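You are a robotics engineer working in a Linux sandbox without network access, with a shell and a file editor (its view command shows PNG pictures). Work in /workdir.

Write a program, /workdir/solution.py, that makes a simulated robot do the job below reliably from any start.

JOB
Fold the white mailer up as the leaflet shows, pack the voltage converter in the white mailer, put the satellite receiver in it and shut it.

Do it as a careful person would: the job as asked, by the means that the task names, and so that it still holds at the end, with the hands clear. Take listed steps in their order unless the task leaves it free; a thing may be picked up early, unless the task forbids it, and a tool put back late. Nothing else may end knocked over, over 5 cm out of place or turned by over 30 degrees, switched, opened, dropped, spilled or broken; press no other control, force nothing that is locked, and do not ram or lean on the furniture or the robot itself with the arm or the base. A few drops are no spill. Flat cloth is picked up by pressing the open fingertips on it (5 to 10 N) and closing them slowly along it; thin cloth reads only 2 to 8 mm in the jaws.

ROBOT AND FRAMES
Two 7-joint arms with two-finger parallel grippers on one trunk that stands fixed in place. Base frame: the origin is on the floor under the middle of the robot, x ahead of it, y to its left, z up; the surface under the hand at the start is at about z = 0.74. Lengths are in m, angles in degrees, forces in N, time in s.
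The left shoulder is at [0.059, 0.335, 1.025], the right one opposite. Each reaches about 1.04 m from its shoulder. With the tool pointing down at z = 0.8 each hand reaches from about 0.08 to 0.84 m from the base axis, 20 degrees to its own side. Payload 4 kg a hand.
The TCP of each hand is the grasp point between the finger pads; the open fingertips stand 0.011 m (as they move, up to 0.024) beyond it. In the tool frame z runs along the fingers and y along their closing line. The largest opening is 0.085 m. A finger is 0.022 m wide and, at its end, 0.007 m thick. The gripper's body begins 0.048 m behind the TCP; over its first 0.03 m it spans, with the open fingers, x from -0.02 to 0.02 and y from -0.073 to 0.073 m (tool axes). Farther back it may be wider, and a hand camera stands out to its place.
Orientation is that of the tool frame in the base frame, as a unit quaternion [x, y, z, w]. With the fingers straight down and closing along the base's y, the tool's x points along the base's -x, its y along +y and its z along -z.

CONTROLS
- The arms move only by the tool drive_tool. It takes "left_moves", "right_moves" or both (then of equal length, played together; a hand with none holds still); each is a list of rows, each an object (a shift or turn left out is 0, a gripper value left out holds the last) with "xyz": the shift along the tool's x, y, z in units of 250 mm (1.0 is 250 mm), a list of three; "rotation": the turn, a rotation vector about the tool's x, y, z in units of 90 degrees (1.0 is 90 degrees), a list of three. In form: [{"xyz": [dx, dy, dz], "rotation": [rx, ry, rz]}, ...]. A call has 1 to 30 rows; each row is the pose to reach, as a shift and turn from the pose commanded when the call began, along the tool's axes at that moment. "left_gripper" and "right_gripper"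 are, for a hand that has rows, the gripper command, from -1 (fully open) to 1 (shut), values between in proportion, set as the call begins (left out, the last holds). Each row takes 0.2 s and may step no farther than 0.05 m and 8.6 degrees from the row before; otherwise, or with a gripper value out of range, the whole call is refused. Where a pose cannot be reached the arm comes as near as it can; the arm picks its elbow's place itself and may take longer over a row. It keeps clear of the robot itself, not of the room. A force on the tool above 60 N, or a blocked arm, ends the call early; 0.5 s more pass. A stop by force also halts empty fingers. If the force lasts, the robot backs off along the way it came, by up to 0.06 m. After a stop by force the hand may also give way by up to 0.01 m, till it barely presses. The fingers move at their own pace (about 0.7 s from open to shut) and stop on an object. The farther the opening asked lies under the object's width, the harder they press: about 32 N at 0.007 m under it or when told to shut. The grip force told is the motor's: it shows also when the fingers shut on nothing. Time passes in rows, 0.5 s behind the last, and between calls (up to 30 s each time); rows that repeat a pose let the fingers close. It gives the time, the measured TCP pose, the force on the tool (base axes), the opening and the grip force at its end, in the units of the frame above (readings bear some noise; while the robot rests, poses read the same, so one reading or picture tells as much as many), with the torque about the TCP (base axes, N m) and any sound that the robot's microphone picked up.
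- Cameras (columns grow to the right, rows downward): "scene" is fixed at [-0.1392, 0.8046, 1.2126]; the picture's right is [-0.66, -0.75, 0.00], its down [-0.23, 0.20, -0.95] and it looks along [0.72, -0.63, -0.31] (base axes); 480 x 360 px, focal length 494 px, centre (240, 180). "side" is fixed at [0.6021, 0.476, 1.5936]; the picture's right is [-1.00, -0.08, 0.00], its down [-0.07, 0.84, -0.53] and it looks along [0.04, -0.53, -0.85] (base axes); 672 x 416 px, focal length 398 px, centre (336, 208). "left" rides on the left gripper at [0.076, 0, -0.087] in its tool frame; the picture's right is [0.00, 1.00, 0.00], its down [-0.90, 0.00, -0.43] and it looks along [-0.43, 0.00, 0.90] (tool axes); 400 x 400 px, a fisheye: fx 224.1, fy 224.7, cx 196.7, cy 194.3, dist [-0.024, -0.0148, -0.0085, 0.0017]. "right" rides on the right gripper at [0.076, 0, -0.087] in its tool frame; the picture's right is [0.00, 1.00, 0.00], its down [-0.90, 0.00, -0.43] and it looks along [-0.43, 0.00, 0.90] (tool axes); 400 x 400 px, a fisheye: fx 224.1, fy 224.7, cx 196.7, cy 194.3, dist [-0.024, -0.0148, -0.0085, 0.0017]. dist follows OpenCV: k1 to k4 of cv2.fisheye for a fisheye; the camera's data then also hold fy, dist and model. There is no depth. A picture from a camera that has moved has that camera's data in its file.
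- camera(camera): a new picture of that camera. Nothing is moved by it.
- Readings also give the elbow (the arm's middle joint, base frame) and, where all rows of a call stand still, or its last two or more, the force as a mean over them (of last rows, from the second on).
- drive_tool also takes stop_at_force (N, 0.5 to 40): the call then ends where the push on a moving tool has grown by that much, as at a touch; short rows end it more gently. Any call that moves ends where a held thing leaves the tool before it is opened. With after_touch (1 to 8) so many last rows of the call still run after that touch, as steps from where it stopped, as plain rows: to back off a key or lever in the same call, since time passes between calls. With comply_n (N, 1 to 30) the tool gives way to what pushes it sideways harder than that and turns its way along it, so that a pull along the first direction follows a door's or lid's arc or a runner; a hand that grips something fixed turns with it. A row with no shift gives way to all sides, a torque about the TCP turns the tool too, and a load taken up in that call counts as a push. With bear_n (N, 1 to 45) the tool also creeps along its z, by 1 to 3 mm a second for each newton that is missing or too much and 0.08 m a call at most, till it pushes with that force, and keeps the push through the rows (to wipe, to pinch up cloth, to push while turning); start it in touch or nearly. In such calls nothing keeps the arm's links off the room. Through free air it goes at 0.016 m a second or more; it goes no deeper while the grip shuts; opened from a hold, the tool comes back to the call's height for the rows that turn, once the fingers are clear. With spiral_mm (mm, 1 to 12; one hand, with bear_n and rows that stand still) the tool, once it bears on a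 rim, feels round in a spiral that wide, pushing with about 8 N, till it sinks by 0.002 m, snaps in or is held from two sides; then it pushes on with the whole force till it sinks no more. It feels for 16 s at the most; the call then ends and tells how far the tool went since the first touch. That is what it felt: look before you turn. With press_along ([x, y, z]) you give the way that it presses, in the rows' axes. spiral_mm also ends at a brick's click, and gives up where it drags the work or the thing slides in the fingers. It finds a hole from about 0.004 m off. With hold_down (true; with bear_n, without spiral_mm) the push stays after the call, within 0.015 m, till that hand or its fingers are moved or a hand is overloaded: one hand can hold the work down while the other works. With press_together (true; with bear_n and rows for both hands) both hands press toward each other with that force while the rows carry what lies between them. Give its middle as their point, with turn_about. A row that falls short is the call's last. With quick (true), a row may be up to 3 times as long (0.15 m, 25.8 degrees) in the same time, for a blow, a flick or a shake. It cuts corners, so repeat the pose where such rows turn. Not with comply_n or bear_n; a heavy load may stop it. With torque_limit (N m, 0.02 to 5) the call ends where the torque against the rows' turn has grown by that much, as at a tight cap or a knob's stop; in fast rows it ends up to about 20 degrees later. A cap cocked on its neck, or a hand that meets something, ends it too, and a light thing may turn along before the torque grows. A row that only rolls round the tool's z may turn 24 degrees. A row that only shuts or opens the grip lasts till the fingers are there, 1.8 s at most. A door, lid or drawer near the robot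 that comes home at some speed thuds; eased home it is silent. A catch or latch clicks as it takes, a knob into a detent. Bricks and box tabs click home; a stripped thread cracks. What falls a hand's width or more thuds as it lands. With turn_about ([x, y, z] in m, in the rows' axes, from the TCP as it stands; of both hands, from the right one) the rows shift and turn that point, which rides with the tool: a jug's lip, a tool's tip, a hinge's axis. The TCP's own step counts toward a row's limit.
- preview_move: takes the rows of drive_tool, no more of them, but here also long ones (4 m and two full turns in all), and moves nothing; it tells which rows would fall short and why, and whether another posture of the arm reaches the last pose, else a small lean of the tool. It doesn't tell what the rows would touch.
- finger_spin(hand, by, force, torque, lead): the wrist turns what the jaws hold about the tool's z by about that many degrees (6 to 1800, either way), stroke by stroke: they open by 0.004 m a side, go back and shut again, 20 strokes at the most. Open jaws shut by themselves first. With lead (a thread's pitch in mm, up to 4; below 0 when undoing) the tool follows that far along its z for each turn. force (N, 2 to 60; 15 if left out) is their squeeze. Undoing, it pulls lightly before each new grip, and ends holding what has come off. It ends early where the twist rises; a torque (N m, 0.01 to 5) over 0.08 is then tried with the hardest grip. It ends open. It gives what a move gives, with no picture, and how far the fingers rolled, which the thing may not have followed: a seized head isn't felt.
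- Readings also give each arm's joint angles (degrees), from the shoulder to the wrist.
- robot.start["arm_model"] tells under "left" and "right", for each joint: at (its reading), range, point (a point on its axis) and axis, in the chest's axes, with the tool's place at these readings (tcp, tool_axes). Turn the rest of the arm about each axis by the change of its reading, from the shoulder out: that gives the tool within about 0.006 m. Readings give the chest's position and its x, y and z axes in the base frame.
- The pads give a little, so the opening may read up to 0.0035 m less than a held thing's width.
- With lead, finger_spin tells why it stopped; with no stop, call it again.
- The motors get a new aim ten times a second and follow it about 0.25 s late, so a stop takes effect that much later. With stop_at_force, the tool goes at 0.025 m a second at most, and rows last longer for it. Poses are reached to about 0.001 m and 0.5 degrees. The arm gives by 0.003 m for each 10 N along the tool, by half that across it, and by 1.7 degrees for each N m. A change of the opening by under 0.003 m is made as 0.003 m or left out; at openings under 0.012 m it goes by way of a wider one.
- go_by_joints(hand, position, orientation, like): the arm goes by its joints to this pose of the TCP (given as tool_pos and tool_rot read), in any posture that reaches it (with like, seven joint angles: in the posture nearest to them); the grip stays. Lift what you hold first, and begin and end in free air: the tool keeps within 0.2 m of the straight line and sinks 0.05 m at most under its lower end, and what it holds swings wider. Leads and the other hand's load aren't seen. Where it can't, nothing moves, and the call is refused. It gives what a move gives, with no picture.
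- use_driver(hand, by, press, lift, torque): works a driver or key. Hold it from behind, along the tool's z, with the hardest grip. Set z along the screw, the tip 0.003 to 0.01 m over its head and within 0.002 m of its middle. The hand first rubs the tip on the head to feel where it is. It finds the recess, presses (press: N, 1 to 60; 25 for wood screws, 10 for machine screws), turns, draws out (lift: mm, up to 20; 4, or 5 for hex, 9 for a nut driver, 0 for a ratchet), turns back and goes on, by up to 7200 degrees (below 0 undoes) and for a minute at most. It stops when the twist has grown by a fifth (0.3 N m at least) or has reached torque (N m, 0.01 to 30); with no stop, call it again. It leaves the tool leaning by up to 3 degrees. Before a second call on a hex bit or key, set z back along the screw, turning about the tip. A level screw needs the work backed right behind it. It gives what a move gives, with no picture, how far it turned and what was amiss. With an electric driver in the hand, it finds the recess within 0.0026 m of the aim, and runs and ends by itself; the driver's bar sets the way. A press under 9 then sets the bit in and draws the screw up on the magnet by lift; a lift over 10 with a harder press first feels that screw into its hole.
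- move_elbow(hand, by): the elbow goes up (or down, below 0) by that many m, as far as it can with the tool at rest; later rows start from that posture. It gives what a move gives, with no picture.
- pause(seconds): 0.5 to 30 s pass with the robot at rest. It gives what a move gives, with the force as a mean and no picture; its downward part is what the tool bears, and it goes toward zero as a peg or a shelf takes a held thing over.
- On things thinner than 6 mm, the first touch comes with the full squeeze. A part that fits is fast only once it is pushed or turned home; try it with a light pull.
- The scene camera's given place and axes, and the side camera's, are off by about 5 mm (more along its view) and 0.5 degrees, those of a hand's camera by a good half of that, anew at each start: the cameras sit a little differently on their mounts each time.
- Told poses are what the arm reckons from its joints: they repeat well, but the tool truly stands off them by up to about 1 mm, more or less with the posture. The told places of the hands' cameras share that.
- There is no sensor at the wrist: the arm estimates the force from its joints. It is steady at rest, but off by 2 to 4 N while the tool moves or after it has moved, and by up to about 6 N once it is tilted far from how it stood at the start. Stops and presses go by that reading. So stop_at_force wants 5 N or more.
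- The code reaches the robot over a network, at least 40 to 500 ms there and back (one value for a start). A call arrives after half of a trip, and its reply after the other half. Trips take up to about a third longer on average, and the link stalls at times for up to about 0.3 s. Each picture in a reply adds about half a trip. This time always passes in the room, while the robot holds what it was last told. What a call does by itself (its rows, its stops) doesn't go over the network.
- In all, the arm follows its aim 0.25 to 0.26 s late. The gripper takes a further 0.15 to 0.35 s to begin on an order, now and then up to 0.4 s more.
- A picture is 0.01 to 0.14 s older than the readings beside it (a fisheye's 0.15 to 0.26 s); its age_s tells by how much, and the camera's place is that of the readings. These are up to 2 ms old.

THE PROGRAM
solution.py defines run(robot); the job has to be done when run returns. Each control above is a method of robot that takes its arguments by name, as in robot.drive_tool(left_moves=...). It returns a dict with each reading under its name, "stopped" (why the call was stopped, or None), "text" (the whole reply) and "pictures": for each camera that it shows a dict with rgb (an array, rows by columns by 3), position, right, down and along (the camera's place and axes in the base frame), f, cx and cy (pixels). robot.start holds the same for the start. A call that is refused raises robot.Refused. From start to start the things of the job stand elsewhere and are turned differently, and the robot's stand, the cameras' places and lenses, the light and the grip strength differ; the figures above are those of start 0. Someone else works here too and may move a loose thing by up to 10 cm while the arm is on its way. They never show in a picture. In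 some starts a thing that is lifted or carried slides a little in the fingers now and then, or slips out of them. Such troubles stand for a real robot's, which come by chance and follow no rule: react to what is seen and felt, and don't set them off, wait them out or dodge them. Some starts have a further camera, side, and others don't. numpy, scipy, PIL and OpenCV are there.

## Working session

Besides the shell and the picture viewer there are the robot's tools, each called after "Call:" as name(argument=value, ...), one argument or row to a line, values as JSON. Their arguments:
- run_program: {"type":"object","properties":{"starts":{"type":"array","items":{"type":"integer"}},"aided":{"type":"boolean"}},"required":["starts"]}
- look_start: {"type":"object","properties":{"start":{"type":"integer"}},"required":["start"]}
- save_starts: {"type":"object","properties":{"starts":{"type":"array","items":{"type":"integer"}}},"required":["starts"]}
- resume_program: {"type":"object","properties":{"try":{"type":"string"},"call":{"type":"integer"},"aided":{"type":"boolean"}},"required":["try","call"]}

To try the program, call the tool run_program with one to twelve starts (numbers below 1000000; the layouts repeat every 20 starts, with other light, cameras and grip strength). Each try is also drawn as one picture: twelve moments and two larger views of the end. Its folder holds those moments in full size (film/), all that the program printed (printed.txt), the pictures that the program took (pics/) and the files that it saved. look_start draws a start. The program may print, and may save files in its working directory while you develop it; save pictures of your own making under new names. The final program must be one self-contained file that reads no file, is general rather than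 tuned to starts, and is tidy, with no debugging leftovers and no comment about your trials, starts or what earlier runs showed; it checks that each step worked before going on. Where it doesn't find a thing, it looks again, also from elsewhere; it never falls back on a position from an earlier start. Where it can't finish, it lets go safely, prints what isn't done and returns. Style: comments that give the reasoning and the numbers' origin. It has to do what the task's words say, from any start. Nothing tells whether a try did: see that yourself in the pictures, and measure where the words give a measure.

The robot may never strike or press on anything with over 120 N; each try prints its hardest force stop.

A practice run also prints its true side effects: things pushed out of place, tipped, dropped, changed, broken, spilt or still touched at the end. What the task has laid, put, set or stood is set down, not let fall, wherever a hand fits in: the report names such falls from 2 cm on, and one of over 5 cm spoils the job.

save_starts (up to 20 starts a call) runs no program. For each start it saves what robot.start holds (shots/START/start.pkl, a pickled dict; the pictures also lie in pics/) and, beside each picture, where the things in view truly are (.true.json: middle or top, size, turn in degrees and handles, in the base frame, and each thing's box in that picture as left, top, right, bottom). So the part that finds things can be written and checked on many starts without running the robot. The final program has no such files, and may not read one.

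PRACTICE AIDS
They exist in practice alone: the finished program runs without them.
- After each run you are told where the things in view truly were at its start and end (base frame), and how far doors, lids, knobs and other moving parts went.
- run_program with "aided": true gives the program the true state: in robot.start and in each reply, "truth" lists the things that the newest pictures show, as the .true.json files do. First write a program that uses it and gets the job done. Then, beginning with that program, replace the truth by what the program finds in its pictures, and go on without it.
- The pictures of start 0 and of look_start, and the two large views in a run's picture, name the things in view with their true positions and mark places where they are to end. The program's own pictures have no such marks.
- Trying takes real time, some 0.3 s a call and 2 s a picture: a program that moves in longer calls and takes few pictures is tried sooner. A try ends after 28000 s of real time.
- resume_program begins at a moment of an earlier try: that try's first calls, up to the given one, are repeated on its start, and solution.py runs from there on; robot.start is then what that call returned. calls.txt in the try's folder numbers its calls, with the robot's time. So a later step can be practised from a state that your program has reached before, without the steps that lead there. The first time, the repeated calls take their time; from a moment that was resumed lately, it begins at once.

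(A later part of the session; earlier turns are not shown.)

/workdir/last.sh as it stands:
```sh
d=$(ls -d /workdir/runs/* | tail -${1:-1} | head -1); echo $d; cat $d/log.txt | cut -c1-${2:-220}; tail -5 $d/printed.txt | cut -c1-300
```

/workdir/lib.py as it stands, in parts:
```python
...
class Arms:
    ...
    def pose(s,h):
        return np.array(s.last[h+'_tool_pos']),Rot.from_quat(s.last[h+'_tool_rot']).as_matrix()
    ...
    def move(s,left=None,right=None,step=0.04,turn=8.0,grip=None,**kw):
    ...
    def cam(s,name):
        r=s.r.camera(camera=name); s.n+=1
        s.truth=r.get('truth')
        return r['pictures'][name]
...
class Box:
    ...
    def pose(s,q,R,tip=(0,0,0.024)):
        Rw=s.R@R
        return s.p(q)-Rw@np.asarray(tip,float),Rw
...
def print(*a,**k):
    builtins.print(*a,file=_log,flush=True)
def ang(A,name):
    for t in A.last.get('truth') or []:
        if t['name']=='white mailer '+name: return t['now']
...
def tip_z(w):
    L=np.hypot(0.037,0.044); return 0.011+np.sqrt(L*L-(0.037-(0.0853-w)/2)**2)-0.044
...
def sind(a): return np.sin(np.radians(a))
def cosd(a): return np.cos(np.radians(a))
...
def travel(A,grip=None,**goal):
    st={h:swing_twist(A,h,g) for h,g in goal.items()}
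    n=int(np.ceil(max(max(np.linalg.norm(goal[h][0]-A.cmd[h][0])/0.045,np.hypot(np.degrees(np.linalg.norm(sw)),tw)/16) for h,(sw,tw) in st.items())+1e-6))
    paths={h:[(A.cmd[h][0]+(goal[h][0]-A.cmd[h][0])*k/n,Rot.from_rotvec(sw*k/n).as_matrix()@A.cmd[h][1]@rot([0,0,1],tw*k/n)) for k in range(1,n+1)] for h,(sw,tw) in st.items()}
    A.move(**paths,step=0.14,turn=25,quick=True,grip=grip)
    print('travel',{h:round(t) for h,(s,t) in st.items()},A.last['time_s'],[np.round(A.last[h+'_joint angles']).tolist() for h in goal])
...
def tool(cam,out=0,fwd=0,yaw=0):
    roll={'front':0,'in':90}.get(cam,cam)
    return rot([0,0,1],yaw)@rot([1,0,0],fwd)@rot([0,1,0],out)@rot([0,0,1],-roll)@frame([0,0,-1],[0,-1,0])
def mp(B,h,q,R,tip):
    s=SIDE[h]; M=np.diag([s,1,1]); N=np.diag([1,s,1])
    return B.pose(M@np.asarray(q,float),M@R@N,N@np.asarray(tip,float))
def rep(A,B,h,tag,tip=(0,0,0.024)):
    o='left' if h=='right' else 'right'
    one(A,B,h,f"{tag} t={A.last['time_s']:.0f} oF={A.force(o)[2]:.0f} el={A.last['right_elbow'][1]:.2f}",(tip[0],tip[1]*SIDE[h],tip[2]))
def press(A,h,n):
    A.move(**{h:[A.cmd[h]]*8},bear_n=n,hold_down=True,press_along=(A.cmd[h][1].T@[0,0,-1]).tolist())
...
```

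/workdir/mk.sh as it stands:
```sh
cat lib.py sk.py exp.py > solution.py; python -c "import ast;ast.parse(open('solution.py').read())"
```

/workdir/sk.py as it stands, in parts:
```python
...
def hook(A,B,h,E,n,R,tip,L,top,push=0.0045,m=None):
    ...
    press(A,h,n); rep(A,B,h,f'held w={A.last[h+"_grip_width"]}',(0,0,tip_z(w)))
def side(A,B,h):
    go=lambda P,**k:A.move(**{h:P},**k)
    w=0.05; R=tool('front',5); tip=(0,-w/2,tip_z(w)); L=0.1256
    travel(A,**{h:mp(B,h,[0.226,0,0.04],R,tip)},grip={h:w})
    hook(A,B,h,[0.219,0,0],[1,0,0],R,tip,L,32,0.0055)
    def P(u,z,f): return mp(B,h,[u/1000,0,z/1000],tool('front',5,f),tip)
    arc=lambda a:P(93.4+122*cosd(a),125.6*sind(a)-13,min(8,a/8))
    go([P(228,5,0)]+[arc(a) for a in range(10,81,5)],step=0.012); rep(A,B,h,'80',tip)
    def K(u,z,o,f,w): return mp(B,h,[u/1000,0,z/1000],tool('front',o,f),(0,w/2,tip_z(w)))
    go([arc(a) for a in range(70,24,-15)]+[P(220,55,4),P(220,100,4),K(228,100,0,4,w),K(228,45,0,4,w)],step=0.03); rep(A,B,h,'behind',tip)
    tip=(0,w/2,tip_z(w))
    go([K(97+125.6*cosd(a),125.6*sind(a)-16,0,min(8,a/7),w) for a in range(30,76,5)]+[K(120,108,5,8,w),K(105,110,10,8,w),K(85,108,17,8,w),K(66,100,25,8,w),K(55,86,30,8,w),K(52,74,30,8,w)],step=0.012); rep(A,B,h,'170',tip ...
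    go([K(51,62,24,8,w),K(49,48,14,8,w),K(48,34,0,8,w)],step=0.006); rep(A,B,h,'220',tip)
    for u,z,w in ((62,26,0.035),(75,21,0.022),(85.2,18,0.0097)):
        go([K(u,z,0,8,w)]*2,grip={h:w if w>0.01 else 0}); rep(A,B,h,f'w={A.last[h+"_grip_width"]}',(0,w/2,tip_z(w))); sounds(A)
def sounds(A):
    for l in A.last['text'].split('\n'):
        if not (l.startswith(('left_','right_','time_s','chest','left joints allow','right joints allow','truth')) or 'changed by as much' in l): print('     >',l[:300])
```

Call:
resume_program(
  try="033_start4",
  call=60,
  aided=true,
)

```text
start 4: the program ran to its end; ended at 204 s after 21 calls; force stops 0; side effects: pm box right inner is still touched; picture: runs/034_start4/film.png
truly, at the start (base frame, m): white mailer middle [0.368, 0.089, 0.741], turned -97.0 degrees; voltage converter middle [0.596, -0.269, 0.761], turned 116.0 degrees; white mailer inside top [0.372, 0.088, 0.743], turned -97.0 degrees; satellite receiver middle [0.512, -0.311, 0.761], turned 116.0 degrees; small work board middle [0.554, -0.29, 0.746], turned 116.0 degrees; white mailer back wall middle [0.452, 0.078, 0.741], turned to -0.0 degrees (shut 90.0, open 0.0); white mailer lid middle [0.534, 0.068, 0.741], turned to -0.0 degrees (shut 90.0, open 0.0); white mailer left back ear middle [0.464, 0.192, 0.741], turned to 0.0 degrees (shut 90.0, open 0.0); white mailer right back ear middle [0.437, -0.034, 0.741], turned to 0.0 degrees (shut 90.0, open 0.0); white mailer left lid wing middle [0.547, 0.172, 0.741], turned to 0.0 degrees (shut 90.0, open 0.0); white mailer right lid wing middle [0.522, -0.035, 0.741], turned to 0.0 degrees (shut 90.0, open 0.0); white mailer left outer wall middle [0.383, 0.212, 0.741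], turned to -0.0 degrees (shut 90.0, open 0.0); white mailer right outer wall middle [0.353, -0.034, 0.741], turned to -0.0 degrees (shut 90.0, open 0.0); white mailer tuck flap middle [0.613, 0.059, 0.741], turned to -0.0 degrees (shut 90.0, open 0.0); white mailer front wall middle [0.285, 0.099, 0.741], turned to 0.0 degrees (shut 90.0, open 0.0); white mailer left wall top middle [0.387, 0.246, 0.741], turned to 0.0 degrees (shut 90.0, open 0.0)
truly, at the end (base frame, m): white mailer middle [0.381, 0.192, 0.742], turned -96.0 degrees; voltage converter middle [0.596, -0.269, 0.761], turned 116.0 degrees; white mailer inside top [0.385, 0.192, 0.743], turned -96.0 degrees; satellite receiver middle [0.512, -0.311, 0.761], turned 116.0 degrees; white mailer right inner wall middle [0.363, 0.013, 0.766], turned to 42.3 degrees (shut 90.0, open 0.0); white mailer right wall top middle [0.365, 0.035, 0.742], turned to 8.4 degrees (shut 90.0, open 0.0); white mailer front wall middle [0.316, 0.199, 0.77], turned to 68.7 degrees (shut 90.0, open 0.0); white mailer right front ear middle [0.33, 0.106, 0.777], turned to 88.2 degrees (shut 90.0, open 0.0); white mailer back wall middle [0.448, 0.185, 0.769], turned to 65.4 degrees (shut 90.0, open 0.0); white mailer right back ear middle [0.416, 0.096, 0.778], turned to 86.0 degrees (shut 90.0, open 0.0); white mailer right outer wall middle [0.368, 0.069, 0.741], turned to -0.1 degrees (shut 90.0, open 0.0); white mailer left front ear middle [0.348, 0.287, 0.777], turned to 86.4 degrees (shut 90.0, open 0.0); white mailer left back ear middle [0.435, 0.279, 0.778], turned to 86.1 degrees (shut 90.0, open 0.0); white mailer lid middle [0.482, 0.182, 0.844], turned to -0.7 degrees (shut 90.0, open 0.0); white mailer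 right lid wing middle [0.471, 0.078, 0.845], turned to 1.4 degrees (shut 90.0, open 0.0); white mailer left outer wall middle [0.394, 0.315, 0.742], turned to 0.2 degrees (shut 90.0, open 0.0)
truly, parts that move: white mailer back wall turns from 90 (shut) to 0 (open) degrees: -0 at the start, -0 to 92.7 on the way, 65.4 at the end; white mailer lid turns from 90 (shut) to 0 (open) degrees: -0 at the start, -2.9 to 0.8 on the way, -0.7 at the end; white mailer left back ear turns from 90 (shut) to 0 (open) degrees: 0 at the start, 0 to 123.6 on the way, 86.1 at the end; white mailer right back ear turns from 90 (shut) to 0 (open) degrees: 0 at the start, 0 to 88.8 on the way, 86 at the end; white mailer left lid wing turns from 90 (shut) to 0 (open) degrees: 0 at the start, -0.6 to 0 on the way, -0.6 at the end; white mailer right lid wing turns from 90 (shut) to 0 (open) degrees: 0 at the start, 0 to 1.7 on the way, 1.4 at the end; white mailer left outer wall turns from 90 (shut) to 0 (open) degrees: -0 at the start, -0 to 1.1 on the way, 0.2 at the end; white mailer right outer wall turns from 90 (shut) to 0 (open) degrees: -0 at the start, -0.1 to 70.7 on the way, -0.1 at the end
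```

```bash
cd /workdir && ./last.sh 1 240
```

```text
/workdir/runs/034_start4
travel {'right': 1} 147.8 [[35.0, 29.0, 1.0, 126.0, -10.0, 23.0, 148.0]]
[2] push lag=5.8 d=-5.5 t=151 oF=39 el=-0.19 tip=[219.3, 0.5, -0.2] F=[9.5, 1.2, 4.1] M[0.369, 0.088, 0.741] -97.0 tilt0 LFE=106.6 LBE=105.1 LLW=-0.6 FW=92.6 BW=92.6 L=-2.3 RBE=86.1
[3] rise lag=-0.0 t=158 oF=39 el=-0.21 tip=[195.3, -0.1, 63.8] F=[0.9, -2.5, 0.0] M[0.369, 0.088, 0.741] -97.0 tilt0 LFE=107.0 LBE=105.4 LLW=-0.6 RLW=1.4 FW=92.6 BW=92.6 ROW=0.8 RBE=86.4
[5] push lag=5.3 d=-5.5 t=162 oF=39 el=-0.19 tip=[219.2, 0.7, -0.1] F=[9.6, 0.9, 4.2] M[0.369, 0.088, 0.741] -97.0 tilt0 LFE=107.1 LBE=105.5 ROW=0.8 LLW=-0.6 FW=92.6 BW=92.6 L=-2.4 RBE=86.4
[6] rise lag=1.0 t=169 oF=38 el=-0.21 tip=[196.2, -0.2, 63.7] F=[1.0, -2.6, 0.5] M[0.369, 0.088, 0.741] -97.0 tilt0 RIW=14.2 LFE=107.4 LBE=105.8 RWT=19.4 LLW=-0.6 RLW=1.4 ROW=15.9 FW=92.6 BW=92.6 RBE=86.8
[8] push lag=4.7 d=-5.5 t=175 oF=39 el=-0.19 tip=[218.4, 1.1, 0.0] F=[5.8, -0.5, 1.9] M[0.369, 0.088, 0.741] -97.0 tilt0 RWT=5.0 LFE=107.6 LBE=105.9 LLW=-0.6 FW=92.6 BW=92.6 L=-2.4 RBE=86.9
[9] rise lag=1.4 t=181 oF=38 el=-0.21 tip=[195.8, 0.4, 64.1] F=[1.5, -0.7, 0.2] M[0.369, 0.088, 0.741] -97.0 tilt0 RIW=10.1 LFE=107.8 LBE=106.1 RWT=17.0 LLW=-0.6 RLW=1.4 ROW=20.7 FW=92.6 BW=92.6 RBE=87.1
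[11] 80 t=188 oF=39 el=-0.17 tip=[122.5, 0.1, 109.5] F=[12.5, -0.3, 1.6] M[0.37, 0.099, 0.743] -97.0 tilt1 RIW=10.4 LFE=119.5 LBE=119.5 RLW=1.7 RWT=19.3 LOW=1.1 LLW=-0.6 FW=92.6 BW=92.7 L=-2.9 ROW=54.8 RFE=88.4
[12] behind t=191 oF=38 el=-0.21 tip=[278.8, 0.9, 44.7] F=[-0.6, -1.5, 0.9] M[0.371, 0.099, 0.741] -97.0 tilt0 LFE=120.1 LBE=120.1 LOW=0.8 LLW=-0.6 FW=92.6 BW=92.7 RIW=1.3 L=-2.6 RWT=7.7 ROW=25.1
[13] 170 t=196 oF=40 el=-0.29 tip=[57.7, 1.1, 80.6] F=[12.9, -2.4, 18.4] M[0.37, 0.101, 0.741] -98.0 tilt0 RIW=-5.6 RWT=0.6 LFE=124.6 LBE=123.6 ROW=70.7 RLW=1.5 RBE=88.8 RFE=88.8 FW=92.6 BW=92.7 LOW=0.6 LLW=-0.6
   STOPPED: stopped in row 6 (left hand): the held thing left the tool; the commanded pose is now the measured one
[14] 220 t=198 oF=1 el=-0.13 STOP tip=[48.4, 0.3, 40.7] F=[-1.6, -0.6, -0.8] M[0.381, 0.195, 0.741] -96.0 tilt0 RIW=1.2 RWT=7.5 FW=68.9 RFE=88.4 BW=67.1 ROW=28.3 RBE=86.1 LFE=86.7 L=-0.8 LBE=86.3 RLW=1.4
[15] w=0.0364 t=200 oF=2 el=-0.09 tip=[61.9, 0.0, 26.5] F=[-0.9, -1.1, 0.9] M[0.382, 0.198, 0.741] -96.0 tilt0 RIW=8.9 RWT=14.9 RFE=88.3 FW=68.8 RBE=86.0 BW=66.3 ROW=11.0 LFE=86.5 L=-0.7 LBE=86.1 RLW=1.4
[16] w=0.0256 t=201 oF=2 el=-0.10 tip=[75.1, 0.3, 22.5] F=[-1.7, -1.5, 3.9] M[0.382, 0.193, 0.741] -96.0 tilt0 RIW=22.8 RWT=21.2 FW=68.7 RFE=88.2 BW=65.4 RBE=86.0 LFE=86.4 LBE=86.1 L=-0.7 RLW=1.4
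[17] w=0.0199 t=203 oF=2 el=-0.10 tip=[80.1, 0.6, 25.5] F=[-2.2, -1.9, 11.6] M[0.381, 0.192, 0.742] -96.0 tilt0 RIW=42.0 RWT=8.4 FW=68.7 RFE=88.2 BW=65.4 RBE=86.0 LFE=86.4 LBE=86.1 L=-0.7 RLW=1.4
```

```bash
cd /workdir && python - <<'E'
s=open('sk.py').read()
i=s.index('def side('); j=s.index('def sounds')
s=s[:i]+'''def side(A,B,h):
    go=lambda P,**k:A.move(**{h:P},**k)
    R=tool('front',1); tip=(0,0.0076,0.024)
    travel(A,**{h:mp(B,h,[0.226,0,0.04],R,tip)},grip={h:0})
    hook(A,B,h,[0.219,0,0],[1,0,0],R,tip,0.085,35,0.0055)
    def K(u,z,o,f,w): return mp(B,h,[u/1000,0,z/1000],tool('front',o,f),(0,w/2 if w else 0.0076,tip_z(w)))
    arc=lambda a:K(93.4+np.interp(a,[6,20],[121,115])*cosd(a),119*sind(a)-9,1,min(8,a/7),0)
    go([K(228,3,1,0,0)]+[arc(a) for a in range(6,31,3)],step=0.012); rep(A,B,h,'30',tip)
    go([arc(a) for a in range(35,71,5)],step=0.012); rep(A,B,h,'70',tip)
    w=0.05; tip=(0,w/2,tip_z(w))
    go([K(125,104,5,8,w),K(105,107,10,8,w),K(85,106,17,8,w),K(66,99,25,8,w),K(55,86,30,8,w),K(52,74,30,8,w)],grip={h:w},step=0.008); rep(A,B,h,'170',tip)
    go([K(51,62,24,8,w),K(49,48,14,8,w),K(48,34,0,8,w)],step=0.006); rep(A,B,h,'220',tip)
    for u,z,w in ((62,26,0.035),(75,21,0.022),(85.2,18,0.0097)):
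        go([K(u,z,0,8,w)]*2,grip={h:w if w>0.01 else 0}); rep(A,B,h,f'w={A.last[h+"_grip_width"]}',(0,w/2,tip_z(w))); sounds(A)
'''+s[j:]
open('sk.py','w').write(s)
E
cat > exp.py <<'E'
def run(robot):
    A=Arms(robot); B=Box(0.3690,0.0885,-97.1); h='left'
    for w in (0.026,0.030,0.034):
        p,R=A.pose(h); A.move(left=[(p+[0,0,0.002],R)]*2,grip={h:w}); rep(A,B,h,f'{w} w={A.last[h+"_grip_width"]}')
        press(A,h,40); rep(A,B,h,f'{w} w={A.last[h+"_grip_width"]}')
        if ang(A,'back wall')<90.2: break
    side(A,B,'right')
    A.cam('scene'); A.cam('left'); A.cam('right'); A.cam('side')
E
./mk.sh
```

```text
(no output)
```

Call:
resume_program(
  try="033_start4",
  call=60,
  aided=true,
)

```text
start 4: the program ran to its end; ended at 185 s after 22 calls; force stops 0; side effects: pm box right side is still touched; pm box right inner is still touched; pm box front is still touched; pm box left front ear is still touched; pm box left dust is still touched; pm box left back ear is still touched; picture: runs/035_start4/film.png
truly, at the start (base frame, m): white mailer middle [0.368, 0.089, 0.741], turned -97.0 degrees; voltage converter middle [0.596, -0.269, 0.761], turned 116.0 degrees; white mailer inside top [0.372, 0.088, 0.743], turned -97.0 degrees; satellite receiver middle [0.512, -0.311, 0.761], turned 116.0 degrees; small work board middle [0.554, -0.29, 0.746], turned 116.0 degrees; white mailer back wall middle [0.452, 0.078, 0.741], turned to -0.0 degrees (shut 90.0, open 0.0); white mailer lid middle [0.534, 0.068, 0.741], turned to -0.0 degrees (shut 90.0, open 0.0); white mailer left back ear middle [0.464, 0.192, 0.741], turned to 0.0 degrees (shut 90.0, open 0.0); white mailer right back ear middle [0.437, -0.034,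 0.741], turned to 0.0 degrees (shut 90.0, open 0.0); white mailer left lid wing middle [0.547, 0.172, 0.741], turned to 0.0 degrees (shut 90.0, open 0.0); white mailer right lid wing middle [0.522, -0.035, 0.741], turned to 0.0 degrees (shut 90.0, open 0.0); white mailer left outer wall middle [0.383, 0.212, 0.741], turned to -0.0 degrees (shut 90.0, open 0.0); white mailer right outer wall middle [0.353, -0.034, 0.741], turned to -0.0 degrees (shut 90.0, open 0.0); white mailer tuck flap middle [0.613, 0.059, 0.741], turned to -0.0 degrees (shut 90.0, open 0.0); white mailer front wall middle [0.285, 0.099, 0.741], turned to 0.0 degrees (shut 90.0, open 0.0); white mailer left wall top middle [0.387, 0.246, 0.741], turned to 0.0 degrees (shut 90.0, open 0.0)
truly, at the end (base frame, m): white mailer middle [0.369, 0.089, 0.741], turned -97.0 degrees; voltage converter middle [0.596, -0.269, 0.761], turned 116.0 degrees; white mailer inside top [0.373, 0.089, 0.743], turned -97.0 degrees; satellite receiver middle [0.512, -0.311, 0.761], turned 116.0 degrees; white mailer right inner wall middle [0.358, 0.003, 0.775], turned to 110.9 degrees (shut 90.0, open 0.0); white mailer right outer wall middle [0.357, -0.003, 0.772], turned to 90.0 degrees (shut 90.0, open 0.0); white mailer right wall top middle [0.358, 0.0, 0.804], turned to 69.1 degrees (shut 90.0, open 0.0); white mailer right front ear middle [0.328, 0.003, 0.77], turned to 89.5 degrees (shut 90.0, open 0.0); white mailer right back ear middle [0.387, -0.004, 0.77], turned to 89.5 degrees (shut 90.0, open 0.0); white mailer left front ear middle [0.348, 0.175, 0.77], turned to 108.4 degrees (shut 90.0, open 0.0); white mailer left back ear middle [0.409, 0.168, 0.77], turned to 105.5 degrees (shut 90.0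, open 0.0); white mailer left outer wall middle [0.384, 0.212, 0.742], turned to 0.0 degrees (shut 90.0, open 0.0); white mailer left lid wing middle [0.434, 0.186, 0.855], turned to -0.6 degrees (shut 90.0, open 0.0); white mailer right lid wing middle [0.409, -0.021, 0.855], turned to -1.4 degrees (shut 90.0, open 0.0); white mailer front wall middle [0.316, 0.096, 0.772], turned to 91.4 degrees (shut 90.0, open 0.0); white mailer back wall middle [0.421, 0.083, 0.772], turned to 91.4 degrees (shut 90.0, open 0.0)
truly, parts that move: white mailer back wall turns from 90 (shut) to 0 (open) degrees: -0 at the start, -0 to 92.6 on the way, 91.4 at the end; white mailer lid turns from 90 (shut) to 0 (open) degrees: -0 at the start, -4.8 to -0 on the way, -4.6 at the end; white mailer left back ear turns from 90 (shut) to 0 (open) degrees: 0 at the start, 0 to 106.1 on the way, 105.5 at the end; white mailer right back ear turns from 90 (shut) to 0 (open) degrees: 0 at the start, 0 to 89.5 on the way, 89.5 at the end; white mailer left lid wing turns from 90 (shut) to 0 (open) degrees: 0 at the start, -0.6 to 0 on the way, -0.6 at the end; white mailer right lid wing turns from 90 (shut) to 0 (open) degrees: 0 at the start, -2.7 to 1.4 on the way, -1.4 at the end; white mailer left outer wall turns from 90 (shut) to 0 (open) degrees: -0 at the start, -0 to 0.1 on the way, 0 at the end; white mailer right outer wall turns from 90 (shut) to 0 (open) degrees: -0 at the start, -0 to 90 on the way, 90 at the end
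```

```bash
cd /workdir && ./last.sh 1 240
```

```text
/workdir/runs/035_start4
[1] 0.026 w=0.0404 t=148 oF=2 el=-0.23 tip=[-74.3, 4.3, 36.5] F=[2.1, -0.0, 27.0] M[0.369, 0.088, 0.741] -97.0 tilt0 LBE=105.5 LFE=107.2 LLW=-0.6 BW=92.6 FW=92.6 L=-3.8 RLW=1.4
[2] 0.026 w=0.0413 t=150 oF=2 el=-0.23 tip=[-74.4, 4.5, 36.3] F=[0.7, -1.4, 38.7] M[0.369, 0.088, 0.741] -97.0 tilt0 LBE=105.4 LFE=107.1 LLW=-0.6 BW=92.6 FW=92.6 L=-4.1 RLW=1.4
[3] 0.03 w=0.0413 t=151 oF=2 el=-0.23 tip=[-74.4, 4.5, 36.3] F=[1.2, -1.0, 34.4] M[0.369, 0.088, 0.741] -97.0 tilt0 LBE=105.5 LFE=107.1 LLW=-0.6 BW=92.6 FW=92.6 L=-4.0 RLW=1.4
[4] 0.03 w=0.0413 t=154 oF=2 el=-0.23 tip=[-74.4, 4.5, 36.2] F=[1.6, -1.0, 41.2] M[0.369, 0.088, 0.741] -97.0 tilt0 LBE=105.5 LFE=107.1 LLW=-0.6 BW=92.6 FW=92.6 L=-4.1 RLW=1.4
[5] 0.034 w=0.0415 t=155 oF=2 el=-0.23 tip=[-74.3, 4.4, 36.1] F=[2.2, 2.1, 33.8] M[0.369, 0.088, 0.741] -97.0 tilt0 LBE=105.6 LFE=107.2 LLW=-0.6 BW=92.5 FW=92.5 L=-4.4 RLW=1.4
[6] 0.034 w=0.042 t=157 oF=2 el=-0.23 tip=[-74.0, 4.4, 35.8] F=[2.0, 1.2, 39.1] M[0.369, 0.088, 0.741] -97.0 tilt0 LBE=105.6 LFE=107.3 LLW=-0.6 BW=92.5 FW=92.6 L=-4.7 RLW=1.4
travel {'right': 1} 158.4 [[36.0, 28.0, 4.0, 127.0, -6.0, 25.0, 147.0]]
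[9] push lag=5.4 d=-6.5 t=162 oF=40 el=-0.19 tip=[217.9, 0.7, 0.0] F=[9.2, 0.1, 7.3] M[0.369, 0.088, 0.741] -97.0 tilt0 LBE=105.7 LFE=107.4 LLW=-0.6 BW=92.5 FW=92.6 L=-4.8
[10] rise lag=2.6 t=168 oF=40 el=-0.20 tip=[200.4, 0.0, 45.4] F=[3.3, -1.4, 2.2] M[0.369, 0.088, 0.741] -97.0 tilt0 LBE=105.8 LFE=107.4 RIW=16.8 RWT=27.5 LLW=-0.6 BW=92.5 FW=92.6 L=-4.8 ROW=0.6 RLW=1.4
[12] 30 t=173 oF=39 el=-0.19 tip=[193.8, 0.3, 50.1] F=[0.9, -2.3, 0.4] M[0.369, 0.089, 0.741] -97.0 tilt0 LBE=106.1 LFE=108.0 RIW=18.5 RWT=32.2 LLW=-0.6 BW=92.4 FW=92.6 ROW=8.5 L=-4.6 RLW=1.4
[13] 70 t=175 oF=39 el=-0.18 tip=[133.1, 0.7, 103.3] F=[2.3, -1.4, 0.9] M[0.369, 0.089, 0.741] -97.0 tilt0 LBE=106.1 LFE=108.1 RIW=15.2 RLW=1.4 RWT=29.6 LLW=-0.6 BW=92.4 FW=92.6 ROW=50.4 L=-4.6
[14] 170 t=179 oF=40 el=-0.28 tip=[51.4, 1.0, 74.9] F=[-1.5, 0.0, 4.8] M[0.369, 0.089, 0.741] -97.0 tilt0 RWT=59.1 RIW=21.8 LBE=105.8 LFE=108.0 ROW=88.1 RBE=89.4 RFE=89.4 RLW=-2.7 LLW=-0.6 BW=91.7 FW=92.6
[15] 220 t=181 oF=40 el=-0.09 tip=[48.0, 0.7, 34.3] F=[-1.6, -1.4, 2.9] M[0.369, 0.089, 0.741] -97.0 tilt0 RIW=51.7 RWT=78.6 ROW=87.7 RFE=89.4 LFE=108.3 RBE=89.4 LBE=105.5 LLW=-0.6 RLW=-1.4 FW=91.3 BW=91.3
[16] w=0.036 t=182 oF=41 el=-0.09 tip=[61.2, 1.0, 26.0] F=[-4.3, -1.9, 1.0] M[0.369, 0.089, 0.741] -97.0 tilt0 RIW=68.6 RWT=79.1 ROW=87.7 RFE=89.4 RBE=89.4 LFE=108.3 LBE=105.5 LLW=-0.6 RLW=-1.4 FW=91.3 BW=91.3
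[17] w=0.0223 t=183 oF=41 el=-0.09 tip=[74.1, 0.8, 20.9] F=[-5.0, -0.8, -0.2] M[0.369, 0.089, 0.741] -97.0 tilt0 RIW=90.3 ROW=88.8 RWT=75.5 RFE=89.4 RBE=89.4 LFE=108.4 LBE=105.5 LLW=-0.6 RLW=-1.4 FW=91.4 BW=91.4
[18] w=0.0096 t=184 oF=40 el=-0.09 tip=[84.6, 0.8, 20.1] F=[-0.7, -1.2, 5.8] M[0.369, 0.089, 0.741] -97.0 tilt0 RIW=110.8 ROW=90.0 RWT=69.2 RFE=89.5 RBE=89.5 LFE=108.4 LBE=105.5 LLW=-0.6 RLW=-1.4 FW=91.4 BW=91.4
```

```bash
cd /workdir && ls runs/035_start4/pics; python - <<'E'
import cv2,glob,numpy as np
f=sorted(glob.glob('runs/035_start4/pics/*.png'))[-4:]
ims=[cv2.imread(x) for x in f]; print(f)
ims=[cv2.resize(i,None,fx=600/i.shape[0],fy=600/i.shape[0],interpolation=cv2.INTER_CUBIC) for i in ims if i.shape[0]==400]
cv2.imwrite('v/a.png',np.hstack(ims))
E
tail -8 runs/035_start4/calls.txt
```

```text
111_scene.json
111_scene.png
112_left.json
112_left.png
113_right.json
113_right.png
114_side.json
114_side.png
['runs/035_start4/pics/111_scene.png', 'runs/035_start4/pics/112_left.png', 'runs/035_start4/pics/113_right.png', 'runs/035_start4/pics/114_side.png']
75 180.9 s drive_tool
76 181.9 s drive_tool
77 182.9 s drive_tool
78 184.0 s drive_tool
79 184.1 s camera
80 184.3 s camera
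81 184.5 s camera
82 184.8 s camera
```

View /workdir/v/a.png

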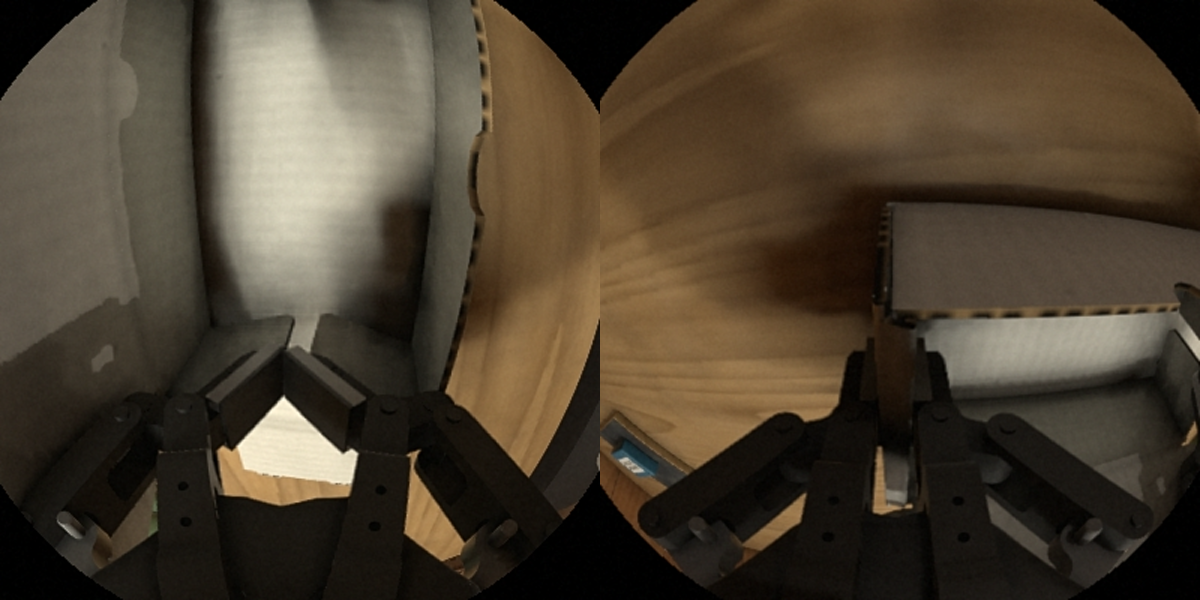

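```bash
cd /workdir && cat > exp.py <<'E'
def run(robot):
    A=Arms(robot); B=Box(0.3690,0.0885,-97.1); h='right'
    for k in range(4):
        p,R=A.cmd[h]; A.move(right=[(p+[0,0,-0.003],R)]*2); rep(A,B,h,f'down w={A.last[h+"_grip_width"]}'); sounds(A)
    A.move(right=[A.cmd[h]]*3,grip={h:0.02}); rep(A,B,h,f'open w={A.last[h+"_grip_width"]}'); sounds(A)
    A.move(right=[A.cmd[h]]*3,grip={h:0.04}); rep(A,B,h,f'open w={A.last[h+"_grip_width"]}'); sounds(A)
    A.cam('right')
E
./mk.sh
```

```text
(no output)
```

Call:
resume_program(
  try="035_start4",
  call=78,
  aided=true,
)

```text
start 4: the program ran to its end; ended at 193 s after 7 calls; force stops 0; side effects: pm box right inner is still touched; pm box front is still touched; pm box left front ear is still touched; pm box left dust is still touched; pm box left back ear is still touched; picture: runs/036_start4/film.png
truly, at the start (base frame, m): white mailer middle [0.368, 0.089, 0.741], turned -97.0 degrees; voltage converter middle [0.596, -0.269, 0.761], turned 116.0 degrees; white mailer inside top [0.372, 0.088, 0.743], turned -97.0 degrees; satellite receiver middle [0.512, -0.311, 0.761], turned 116.0 degrees; small work board middle [0.554, -0.29, 0.746], turned 116.0 degrees; white mailer back wall middle [0.452, 0.078, 0.741], turned to -0.0 degrees (shut 90.0, open 0.0); white mailer lid middle [0.534, 0.068, 0.741], turned to -0.0 degrees (shut 90.0, open 0.0); white mailer left back ear middle [0.464, 0.192, 0.741], turned to 0.0 degrees (shut 90.0, open 0.0); white mailer right back ear middle [0.437, -0.034, 0.741], turned to 0.0 degrees (shut 90.0, open 0.0); white mailer left lid wing middle [0.547, 0.172, 0.741], turned to 0.0 degrees (shut 90.0, open 0.0); white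 mailer right lid wing middle [0.522, -0.035, 0.741], turned to 0.0 degrees (shut 90.0, open 0.0); white mailer left outer wall middle [0.383, 0.212, 0.741], turned to -0.0 degrees (shut 90.0, open 0.0); white mailer right outer wall middle [0.353, -0.034, 0.741], turned to -0.0 degrees (shut 90.0, open 0.0); white mailer tuck flap middle [0.613, 0.059, 0.741], turned to -0.0 degrees (shut 90.0, open 0.0); white mailer front wall middle [0.285, 0.099, 0.741], turned to 0.0 degrees (shut 90.0, open 0.0); white mailer left wall top middle [0.387, 0.246, 0.741], turned to 0.0 degrees (shut 90.0, open 0.0)
truly, at the end (base frame, m): white mailer middle [0.369, 0.089, 0.741], turned -97.0 degrees; voltage converter middle [0.596, -0.269, 0.761], turned 116.0 degrees; white mailer inside top [0.373, 0.089, 0.743], turned -97.0 degrees; satellite receiver middle [0.512, -0.311, 0.761], turned 116.0 degrees; white mailer right outer wall middle [0.357, -0.004, 0.772], turned to 89.1 degrees (shut 90.0, open 0.0); white mailer right inner wall middle [0.359, 0.012, 0.777], turned to 95.2 degrees (shut 90.0, open 0.0); white mailer right wall top middle [0.358, -0.001, 0.804], turned to 65.3 degrees (shut 90.0, open 0.0); white mailer right front ear middle [0.329, 0.003, 0.77], turned to 89.5 degrees (shut 90.0, open 0.0); white mailer right back ear middle [0.387, -0.004, 0.77], turned to 89.5 degrees (shut 90.0, open 0.0); white mailer left front ear middle [0.348, 0.175, 0.77], turned to 108.5 degrees (shut 90.0, open 0.0); white mailer left back ear middle [0.409, 0.168, 0.77], turned to 105.6 degrees (shut 90.0, open 0.0); white mailer left outer wall middle [0.384, 0.212, 0.742], turned to 0.1 degrees (shut 90.0, open 0.0); white mailer left lid wing middle [0.434,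 0.186, 0.855], turned to -0.6 degrees (shut 90.0, open 0.0); white mailer right lid wing middle [0.409, -0.021, 0.855], turned to -1.4 degrees (shut 90.0, open 0.0); white mailer front wall middle [0.316, 0.096, 0.772], turned to 91.4 degrees (shut 90.0, open 0.0); white mailer back wall middle [0.422, 0.083, 0.772], turned to 91.4 degrees (shut 90.0, open 0.0)
truly, parts that move: white mailer back wall turns from 90 (shut) to 0 (open) degrees: -0 at the start, -0 to 92.6 on the way, 91.4 at the end; white mailer lid turns from 90 (shut) to 0 (open) degrees: -0 at the start, -4.8 to -0 on the way, -4.6 at the end; white mailer left back ear turns from 90 (shut) to 0 (open) degrees: 0 at the start, 0 to 106.1 on the way, 105.6 at the end; white mailer right back ear turns from 90 (shut) to 0 (open) degrees: 0 at the start, 0 to 89.5 on the way, 89.5 at the end; white mailer left lid wing turns from 90 (shut) to 0 (open) degrees: 0 at the start, -0.6 to 0 on the way, -0.6 at the end; white mailer right lid wing turns from 90 (shut) to 0 (open) degrees: 0 at the start, -2.7 to 1.4 on the way, -1.4 at the end; white mailer left outer wall turns from 90 (shut) to 0 (open) degrees: -0 at the start, -0 to 0.1 on the way, 0.1 at the end; white mailer right outer wall turns from 90 (shut) to 0 (open) degrees: -0 at the start, -0 to 90 on the way, 89.1 at the end
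```

```bash
cd /workdir && ./last.sh 1 240
```

```text
/workdir/runs/036_start4
[1] down w=0.0092 t=185 oF=40 el=-0.09 tip=[89.5, 0.7, 20.5] F=[1.0, -3.7, 13.8] M[0.369, 0.089, 0.741] -97.0 tilt0 RIW=111.0 ROW=90.0 RWT=69.1 RFE=89.5 RBE=89.5 LFE=108.4 LBE=105.5 LLW=-0.6 RLW=-1.4 FW=91.4 BW=91.4
[2] down w=0.0092 t=186 oF=40 el=-0.09 tip=[89.4, 0.7, 20.5] F=[2.0, -3.7, 18.0] M[0.369, 0.089, 0.741] -97.0 tilt0 RIW=111.1 ROW=90.0 RWT=69.0 RFE=89.5 RBE=89.5 LFE=108.4 LBE=105.5 LLW=-0.6 RLW=-1.4 FW=91.4 BW=91.4
[3] down w=0.0092 t=187 oF=40 el=-0.09 tip=[89.4, 0.8, 20.5] F=[3.5, -5.1, 24.3] M[0.369, 0.089, 0.741] -97.0 tilt0 RIW=111.1 ROW=90.0 RWT=68.9 RFE=89.5 RBE=89.5 LFE=108.4 LBE=105.5 LLW=-0.6 RLW=-1.4 FW=91.4 BW=91.4
[4] down w=0.0092 t=188 oF=40 el=-0.09 tip=[89.4, 0.8, 20.5] F=[5.0, -5.9, 30.9] M[0.369, 0.089, 0.741] -97.0 tilt0 RIW=111.1 ROW=90.0 RWT=68.9 RFE=89.5 RBE=89.5 LFE=108.4 LBE=105.5 LLW=-0.6 RLW=-1.4 FW=91.4 BW=91.4
[5] open w=0.0204 t=191 oF=41 el=-0.09 tip=[89.4, 1.0, 20.4] F=[-0.3, -2.6, 1.5] M[0.369, 0.089, 0.741] -97.0 tilt0 RIW=104.8 ROW=89.7 RWT=67.7 RFE=89.5 RBE=89.5 LFE=108.5 LBE=105.6 LLW=-0.6 RLW=-1.4 FW=91.4 BW=91.4
[6] open w=0.0408 t=193 oF=41 el=-0.09 tip=[90.4, 1.4, 20.6] F=[-0.4, -1.7, 0.5] M[0.369, 0.089, 0.741] -97.0 tilt0 ROW=89.1 RIW=95.2 RWT=65.3 RFE=89.5 RBE=89.5 LFE=108.5 LBE=105.6 LLW=-0.6 RLW=-1.4 FW=91.4 BW=91.4
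```

```bash
cd /workdir && cat > exp.py <<'E'
def run(robot):
    A=Arms(robot); B=Box(0.3690,0.0885,-97.1); h='right'
    go=lambda P,**k:A.move(**{h:P},**k)
    def C(u,z,w,f=8): return mp(B,h,[u/1000,0,z/1000],tool('front',0,f),(0,0,tip_z(w)))
    def r(t): rep(A,B,h,f'{t} w={A.last[h+"_grip_width"]}'); sounds(A)
    go([A.cmd[h]]*3,grip={h:0.022}); r('open')
    go([C(90,80,0.02)],step=0.02); r('up')
    go([C(90,80,0.02)]*3,grip={h:0}); 
    go([C(90,69,0)],step=0.005); r('over')
    for z in (65,62,59,56):
        go([C(90,z,0)]*2); r(f'z{z}')
    go([C(90,80,0)],step=0.01); r('off')
    go([C(85,80,0.04)]*3,grip={h:0.04})
    go([C(85,12,0.04)],step=0.02); r('in')
    for u,w in ((89,0.022),(90,0.014),(90,0.0)):
        go([C(u,12,w)]*3,grip={h:w}); r('sq')
    go([A.cmd[h]]*3,grip={h:0.03}); r('open')
    A.cam('right')
E
./mk.sh
```

```text
(no output)
```

Call:
resume_program(
  try="035_start4",
  call=78,
  aided=true,
)

```text
start 4: the program ran to its end; ended at 205 s after 16 calls; force stops 0; side effects: pm box right inner is still touched; pm box front is still touched; pm box left front ear is still touched; pm box left dust is still touched; pm box left back ear is still touched; picture: runs/037_start4/film.png
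truly, at the start (base frame, m): white mailer middle [0.368, 0.089, 0.741], turned -97.0 degrees; voltage converter middle [0.596, -0.269, 0.761], turned 116.0 degrees; white mailer inside top [0.372, 0.088, 0.743], turned -97.0 degrees; satellite receiver middle [0.512, -0.311, 0.761], turned 116.0 degrees; small work board middle [0.554, -0.29, 0.746], turned 116.0 degrees; white mailer back wall middle [0.452, 0.078, 0.741], turned to -0.0 degrees (shut 90.0, open 0.0); white mailer lid middle [0.534, 0.068, 0.741], turned to -0.0 degrees (shut 90.0, open 0.0); white mailer left back ear middle [0.464, 0.192, 0.741], turned to 0.0 degrees (shut 90.0, open 0.0); white mailer right back ear middle [0.437, -0.034, 0.741], turned to 0.0 degrees (shut 90.0, open 0.0); white mailer left lid wing middle [0.547, 0.172, 0.741], turned to 0.0 degrees (shut 90.0, open 0.0); white mailer right lid wing middle [0.522, -0.035, 0.741], turned to 0.0 degrees (shut 90.0, open 0.0); white mailer left outer wall middle [0.383, 0.212, 0.741], turned to -0.0 degrees (shut 90.0, open 0.0); white mailer right outer wall middle [0.353, -0.034, 0.741], turned to -0.0 degrees (shut 90.0, open 0.0); white mailer tuck flap middle [0.613, 0.059, 0.741], turned to -0.0 degrees (shut 90.0, open 0.0); white mailer front wall middle [0.285, 0.099, 0.741], turned to 0.0 degrees (shut 90.0, open 0.0); white mailer left wall top middle [0.387, 0.246, 0.741], turned to 0.0 degrees (shut 90.0, open 0.0)
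truly, at the end (base frame, m): white mailer middle [0.369, 0.089, 0.741], turned -97.0 degrees; voltage converter middle [0.596, -0.269, 0.761], turned 116.0 degrees; white mailer inside top [0.373, 0.089, 0.743], turned -97.0 degrees; satellite receiver middle [0.512, -0.311, 0.761], turned 116.0 degrees; white mailer right outer wall middle [0.357, -0.004, 0.772], turned to 89.6 degrees (shut 90.0, open 0.0); white mailer right inner wall middle [0.359, 0.007, 0.776], turned to 104.2 degrees (shut 90.0, open 0.0); white mailer right front ear middle [0.329, 0.003, 0.77], turned to 89.5 degrees (shut 90.0, open 0.0); white mailer right wall top middle [0.358, -0.001, 0.804], turned to 66.9 degrees (shut 90.0, open 0.0); white mailer left front ear middle [0.348, 0.175, 0.77], turned to 108.6 degrees (shut 90.0, open 0.0); white mailer left back ear middle [0.409, 0.168, 0.77], turned to 105.6 degrees (shut 90.0, open 0.0); white mailer left outer wall middle [0.384, 0.212, 0.742], turned to 0.0 degrees (shut 90.0, open 0.0); white mailer left lid wing middle [0.434, 0.186, 0.855], turned to -0.6 degrees (shut 90.0, open 0.0); white mailer front wall middle [0.316, 0.096, 0.772], turned to 91.4 degrees (shut 90.0, open 0.0); white mailer back wall middle [0.422, 0.083, 0.772], turned to 91.4 degrees (shut 90.0, open 0.0); white mailer left wall top middle [0.388, 0.246, 0.742], turned to -0.5 degrees (shut 90.0, open 0.0); white mailer lid middle [0.421, 0.083, 0.855], turned to -1.8 degrees (shut 90.0, open 0.0)
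truly, parts that move: white mailer back wall turns from 90 (shut) to 0 (open) degrees: -0 at the start, -0 to 91.5 on the way, 91.4 at the end; white mailer lid turns from 90 (shut) to 0 (open) degrees: -0 at the start, -2.1 to -0 on the way, -1.8 at the end; white mailer left back ear turns from 90 (shut) to 0 (open) degrees: 0 at the start, 0 to 105.6 on the way, 105.6 at the end; white mailer right back ear turns from 90 (shut) to 0 (open) degrees: 0 at the start, 0 to 0 on the way, 0 at the end; white mailer left lid wing turns from 90 (shut) to 0 (open) degrees: 0 at the start, -0.6 to 0 on the way, -0.6 at the end; white mailer right lid wing turns from 90 (shut) to 0 (open) degrees: 0 at the start, -1.4 to 0 on the way, -1.4 at the end; white mailer left outer wall turns from 90 (shut) to 0 (open) degrees: -0 at the start, -0 to -0 on the way, 0 at the end; white mailer right outer wall turns from 90 (shut) to 0 (open) degrees: -0 at the start, -0 to 90.1 on the way, 89.6 at the end
```

```bash
cd /workdir && ./last.sh 1 240 | sed -E 's/ (LFE|LBE|LLW|RLW)=[-0-9.]+//g'
```

```text
/workdir/runs/037_start4
[1] open w=0.0223 t=187 oF=40 el=-0.09 tip=[89.8, 0.5, 20.9] F=[-1.5, -1.8, 0.7] M[0.369, 0.089, 0.741] -97.0 tilt0 RIW=103.2 ROW=89.6 RWT=68.2 FW=91.4 BW=91.4 L=-1.9
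[2] up w=0.0221 t=188 oF=40 el=-0.13 tip=[91.9, 0.3, 78.3] F=[-1.6, -1.1, 0.6] M[0.369, 0.089, 0.741] -97.0 tilt0 RWT=62.9 RIW=79.5 ROW=87.9 FW=91.5 BW=91.5 L=-2.0
[4] over w=0.0 t=191 oF=40 el=-0.12 tip=[90.7, -0.0, 67.8] F=[-1.9, -0.8, 3.4] M[0.369, 0.089, 0.741] -97.0 tilt0 RWT=61.7 RIW=73.3 ROW=87.4 FW=91.5 BW=91.5 L=-2.1
[5] z65 w=0.0 t=192 oF=40 el=-0.12 tip=[90.5, 0.1, 67.5] F=[-0.6, -2.7, 10.1] M[0.369, 0.089, 0.741] -97.0 tilt0 RWT=62.8 RIW=69.3 ROW=87.1 FW=91.5 BW=91.5 L=-2.0
[6] z62 w=0.0 t=193 oF=40 el=-0.12 tip=[90.8, -0.1, 66.9] F=[1.4, -3.7, 16.7] M[0.369, 0.089, 0.741] -97.0 tilt0 RWT=66.0 RIW=62.9 ROW=86.8 FW=91.5 BW=91.5 L=-2.0
[7] z59 w=0.0 t=194 oF=40 el=-0.12 tip=[90.6, -0.1, 66.4] F=[2.1, -4.1, 20.7] M[0.369, 0.089, 0.741] -97.0 tilt0 RWT=70.4 RIW=57.5 ROW=86.6 FW=91.4 BW=91.4 L=-1.9
[8] z56 w=0.0 t=195 oF=40 el=-0.12 tip=[90.0, 0.2, 65.5] F=[2.9, -5.1, 25.0] M[0.369, 0.089, 0.741] -97.0 tilt0 RWT=80.7 RIW=53.8 ROW=86.8 FW=91.4 BW=91.4 L=-1.7
[9] off w=0.0 t=196 oF=40 el=-0.13 tip=[92.2, 0.3, 78.0] F=[-0.0, -0.5, -0.7] M[0.369, 0.089, 0.741] -97.0 tilt0 RWT=77.1 RIW=56.0 ROW=86.7 FW=91.4 BW=91.4 L=-1.8
[11] in w=0.04 t=199 oF=40 el=-0.08 tip=[86.5, 0.3, 7.9] F=[-2.6, -1.5, -0.5] M[0.369, 0.089, 0.741] -97.0 tilt0 ROW=88.6 RIW=94.5 RWT=66.9 FW=91.4 BW=91.4 L=-1.8
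[12] sq w=0.0223 t=200 oF=40 el=-0.09 tip=[90.5, 0.1, 10.1] F=[-3.1, -1.2, -1.3] M[0.369, 0.089, 0.741] -97.0 tilt0 ROW=89.6 RIW=107.4 RWT=66.6 FW=91.4 BW=91.4 L=-1.8
[13] sq w=0.0144 t=202 oF=40 el=-0.09 tip=[91.9, -0.0, 10.1] F=[-3.1, -2.5, 0.1] M[0.369, 0.089, 0.741] -97.0 tilt0 ROW=90.1 RIW=112.4 RWT=67.4 FW=91.4 BW=91.4 L=-1.8
[14] sq w=0.0092 t=203 oF=40 el=-0.09 tip=[89.4, 0.2, 10.3] F=[-4.8, -3.6, -0.3] M[0.369, 0.089, 0.741] -97.0 tilt0 RIW=112.5 ROW=90.1 RWT=67.5 FW=91.4 BW=91.4 L=-1.8
[15] open w=0.0304 t=205 oF=40 el=-0.09 tip=[91.6, 0.2, 9.6] F=[-2.1, -2.3, 0.4] M[0.369, 0.089, 0.741] -97.0 tilt0 ROW=89.6 RIW=104.2 RWT=66.9 FW=91.4 BW=91.4 L=-1.8
```

```bash
cd /workdir && cat > exp.py <<'E'
def run(robot):
    A=Arms(robot); B=Box(0.3690,0.0885,-97.1); h='right'
    go=lambda P,**k:A.move(**{h:P},**k)
    def K(u,z,o,f,w): return mp(B,h,[u/1000,0,z/1000],tool('front',o,f),(0,w/2 if w else 0.0076,tip_z(w)))
    def r(t): rep(A,B,h,f'{t} w={A.last[h+"_grip_width"]}'); sounds(A)
    p,R=A.cmd['left']
    A.move(left=[(p+[0,0,0.03],R)],step=0.006); r('lifted')
    A.move(left=[(p+[0,0,0.06],R)],step=0.03); r('lifted')
    for u,z,w in ((62,26,0.035),(72,20,0.025),(78,16,0.019),(82,14,0.015),(85,13,0.012),(85.2,13,0.0097)):
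        go([K(u,z,0,8,w)]*2,grip={h:w if w>0.01 else 0}); r('sq')
    go([A.cmd[h]]*3,grip={h:0.03}); r('open')
    A.cam('right')
E
./mk.sh
```

```text
(no output)
```

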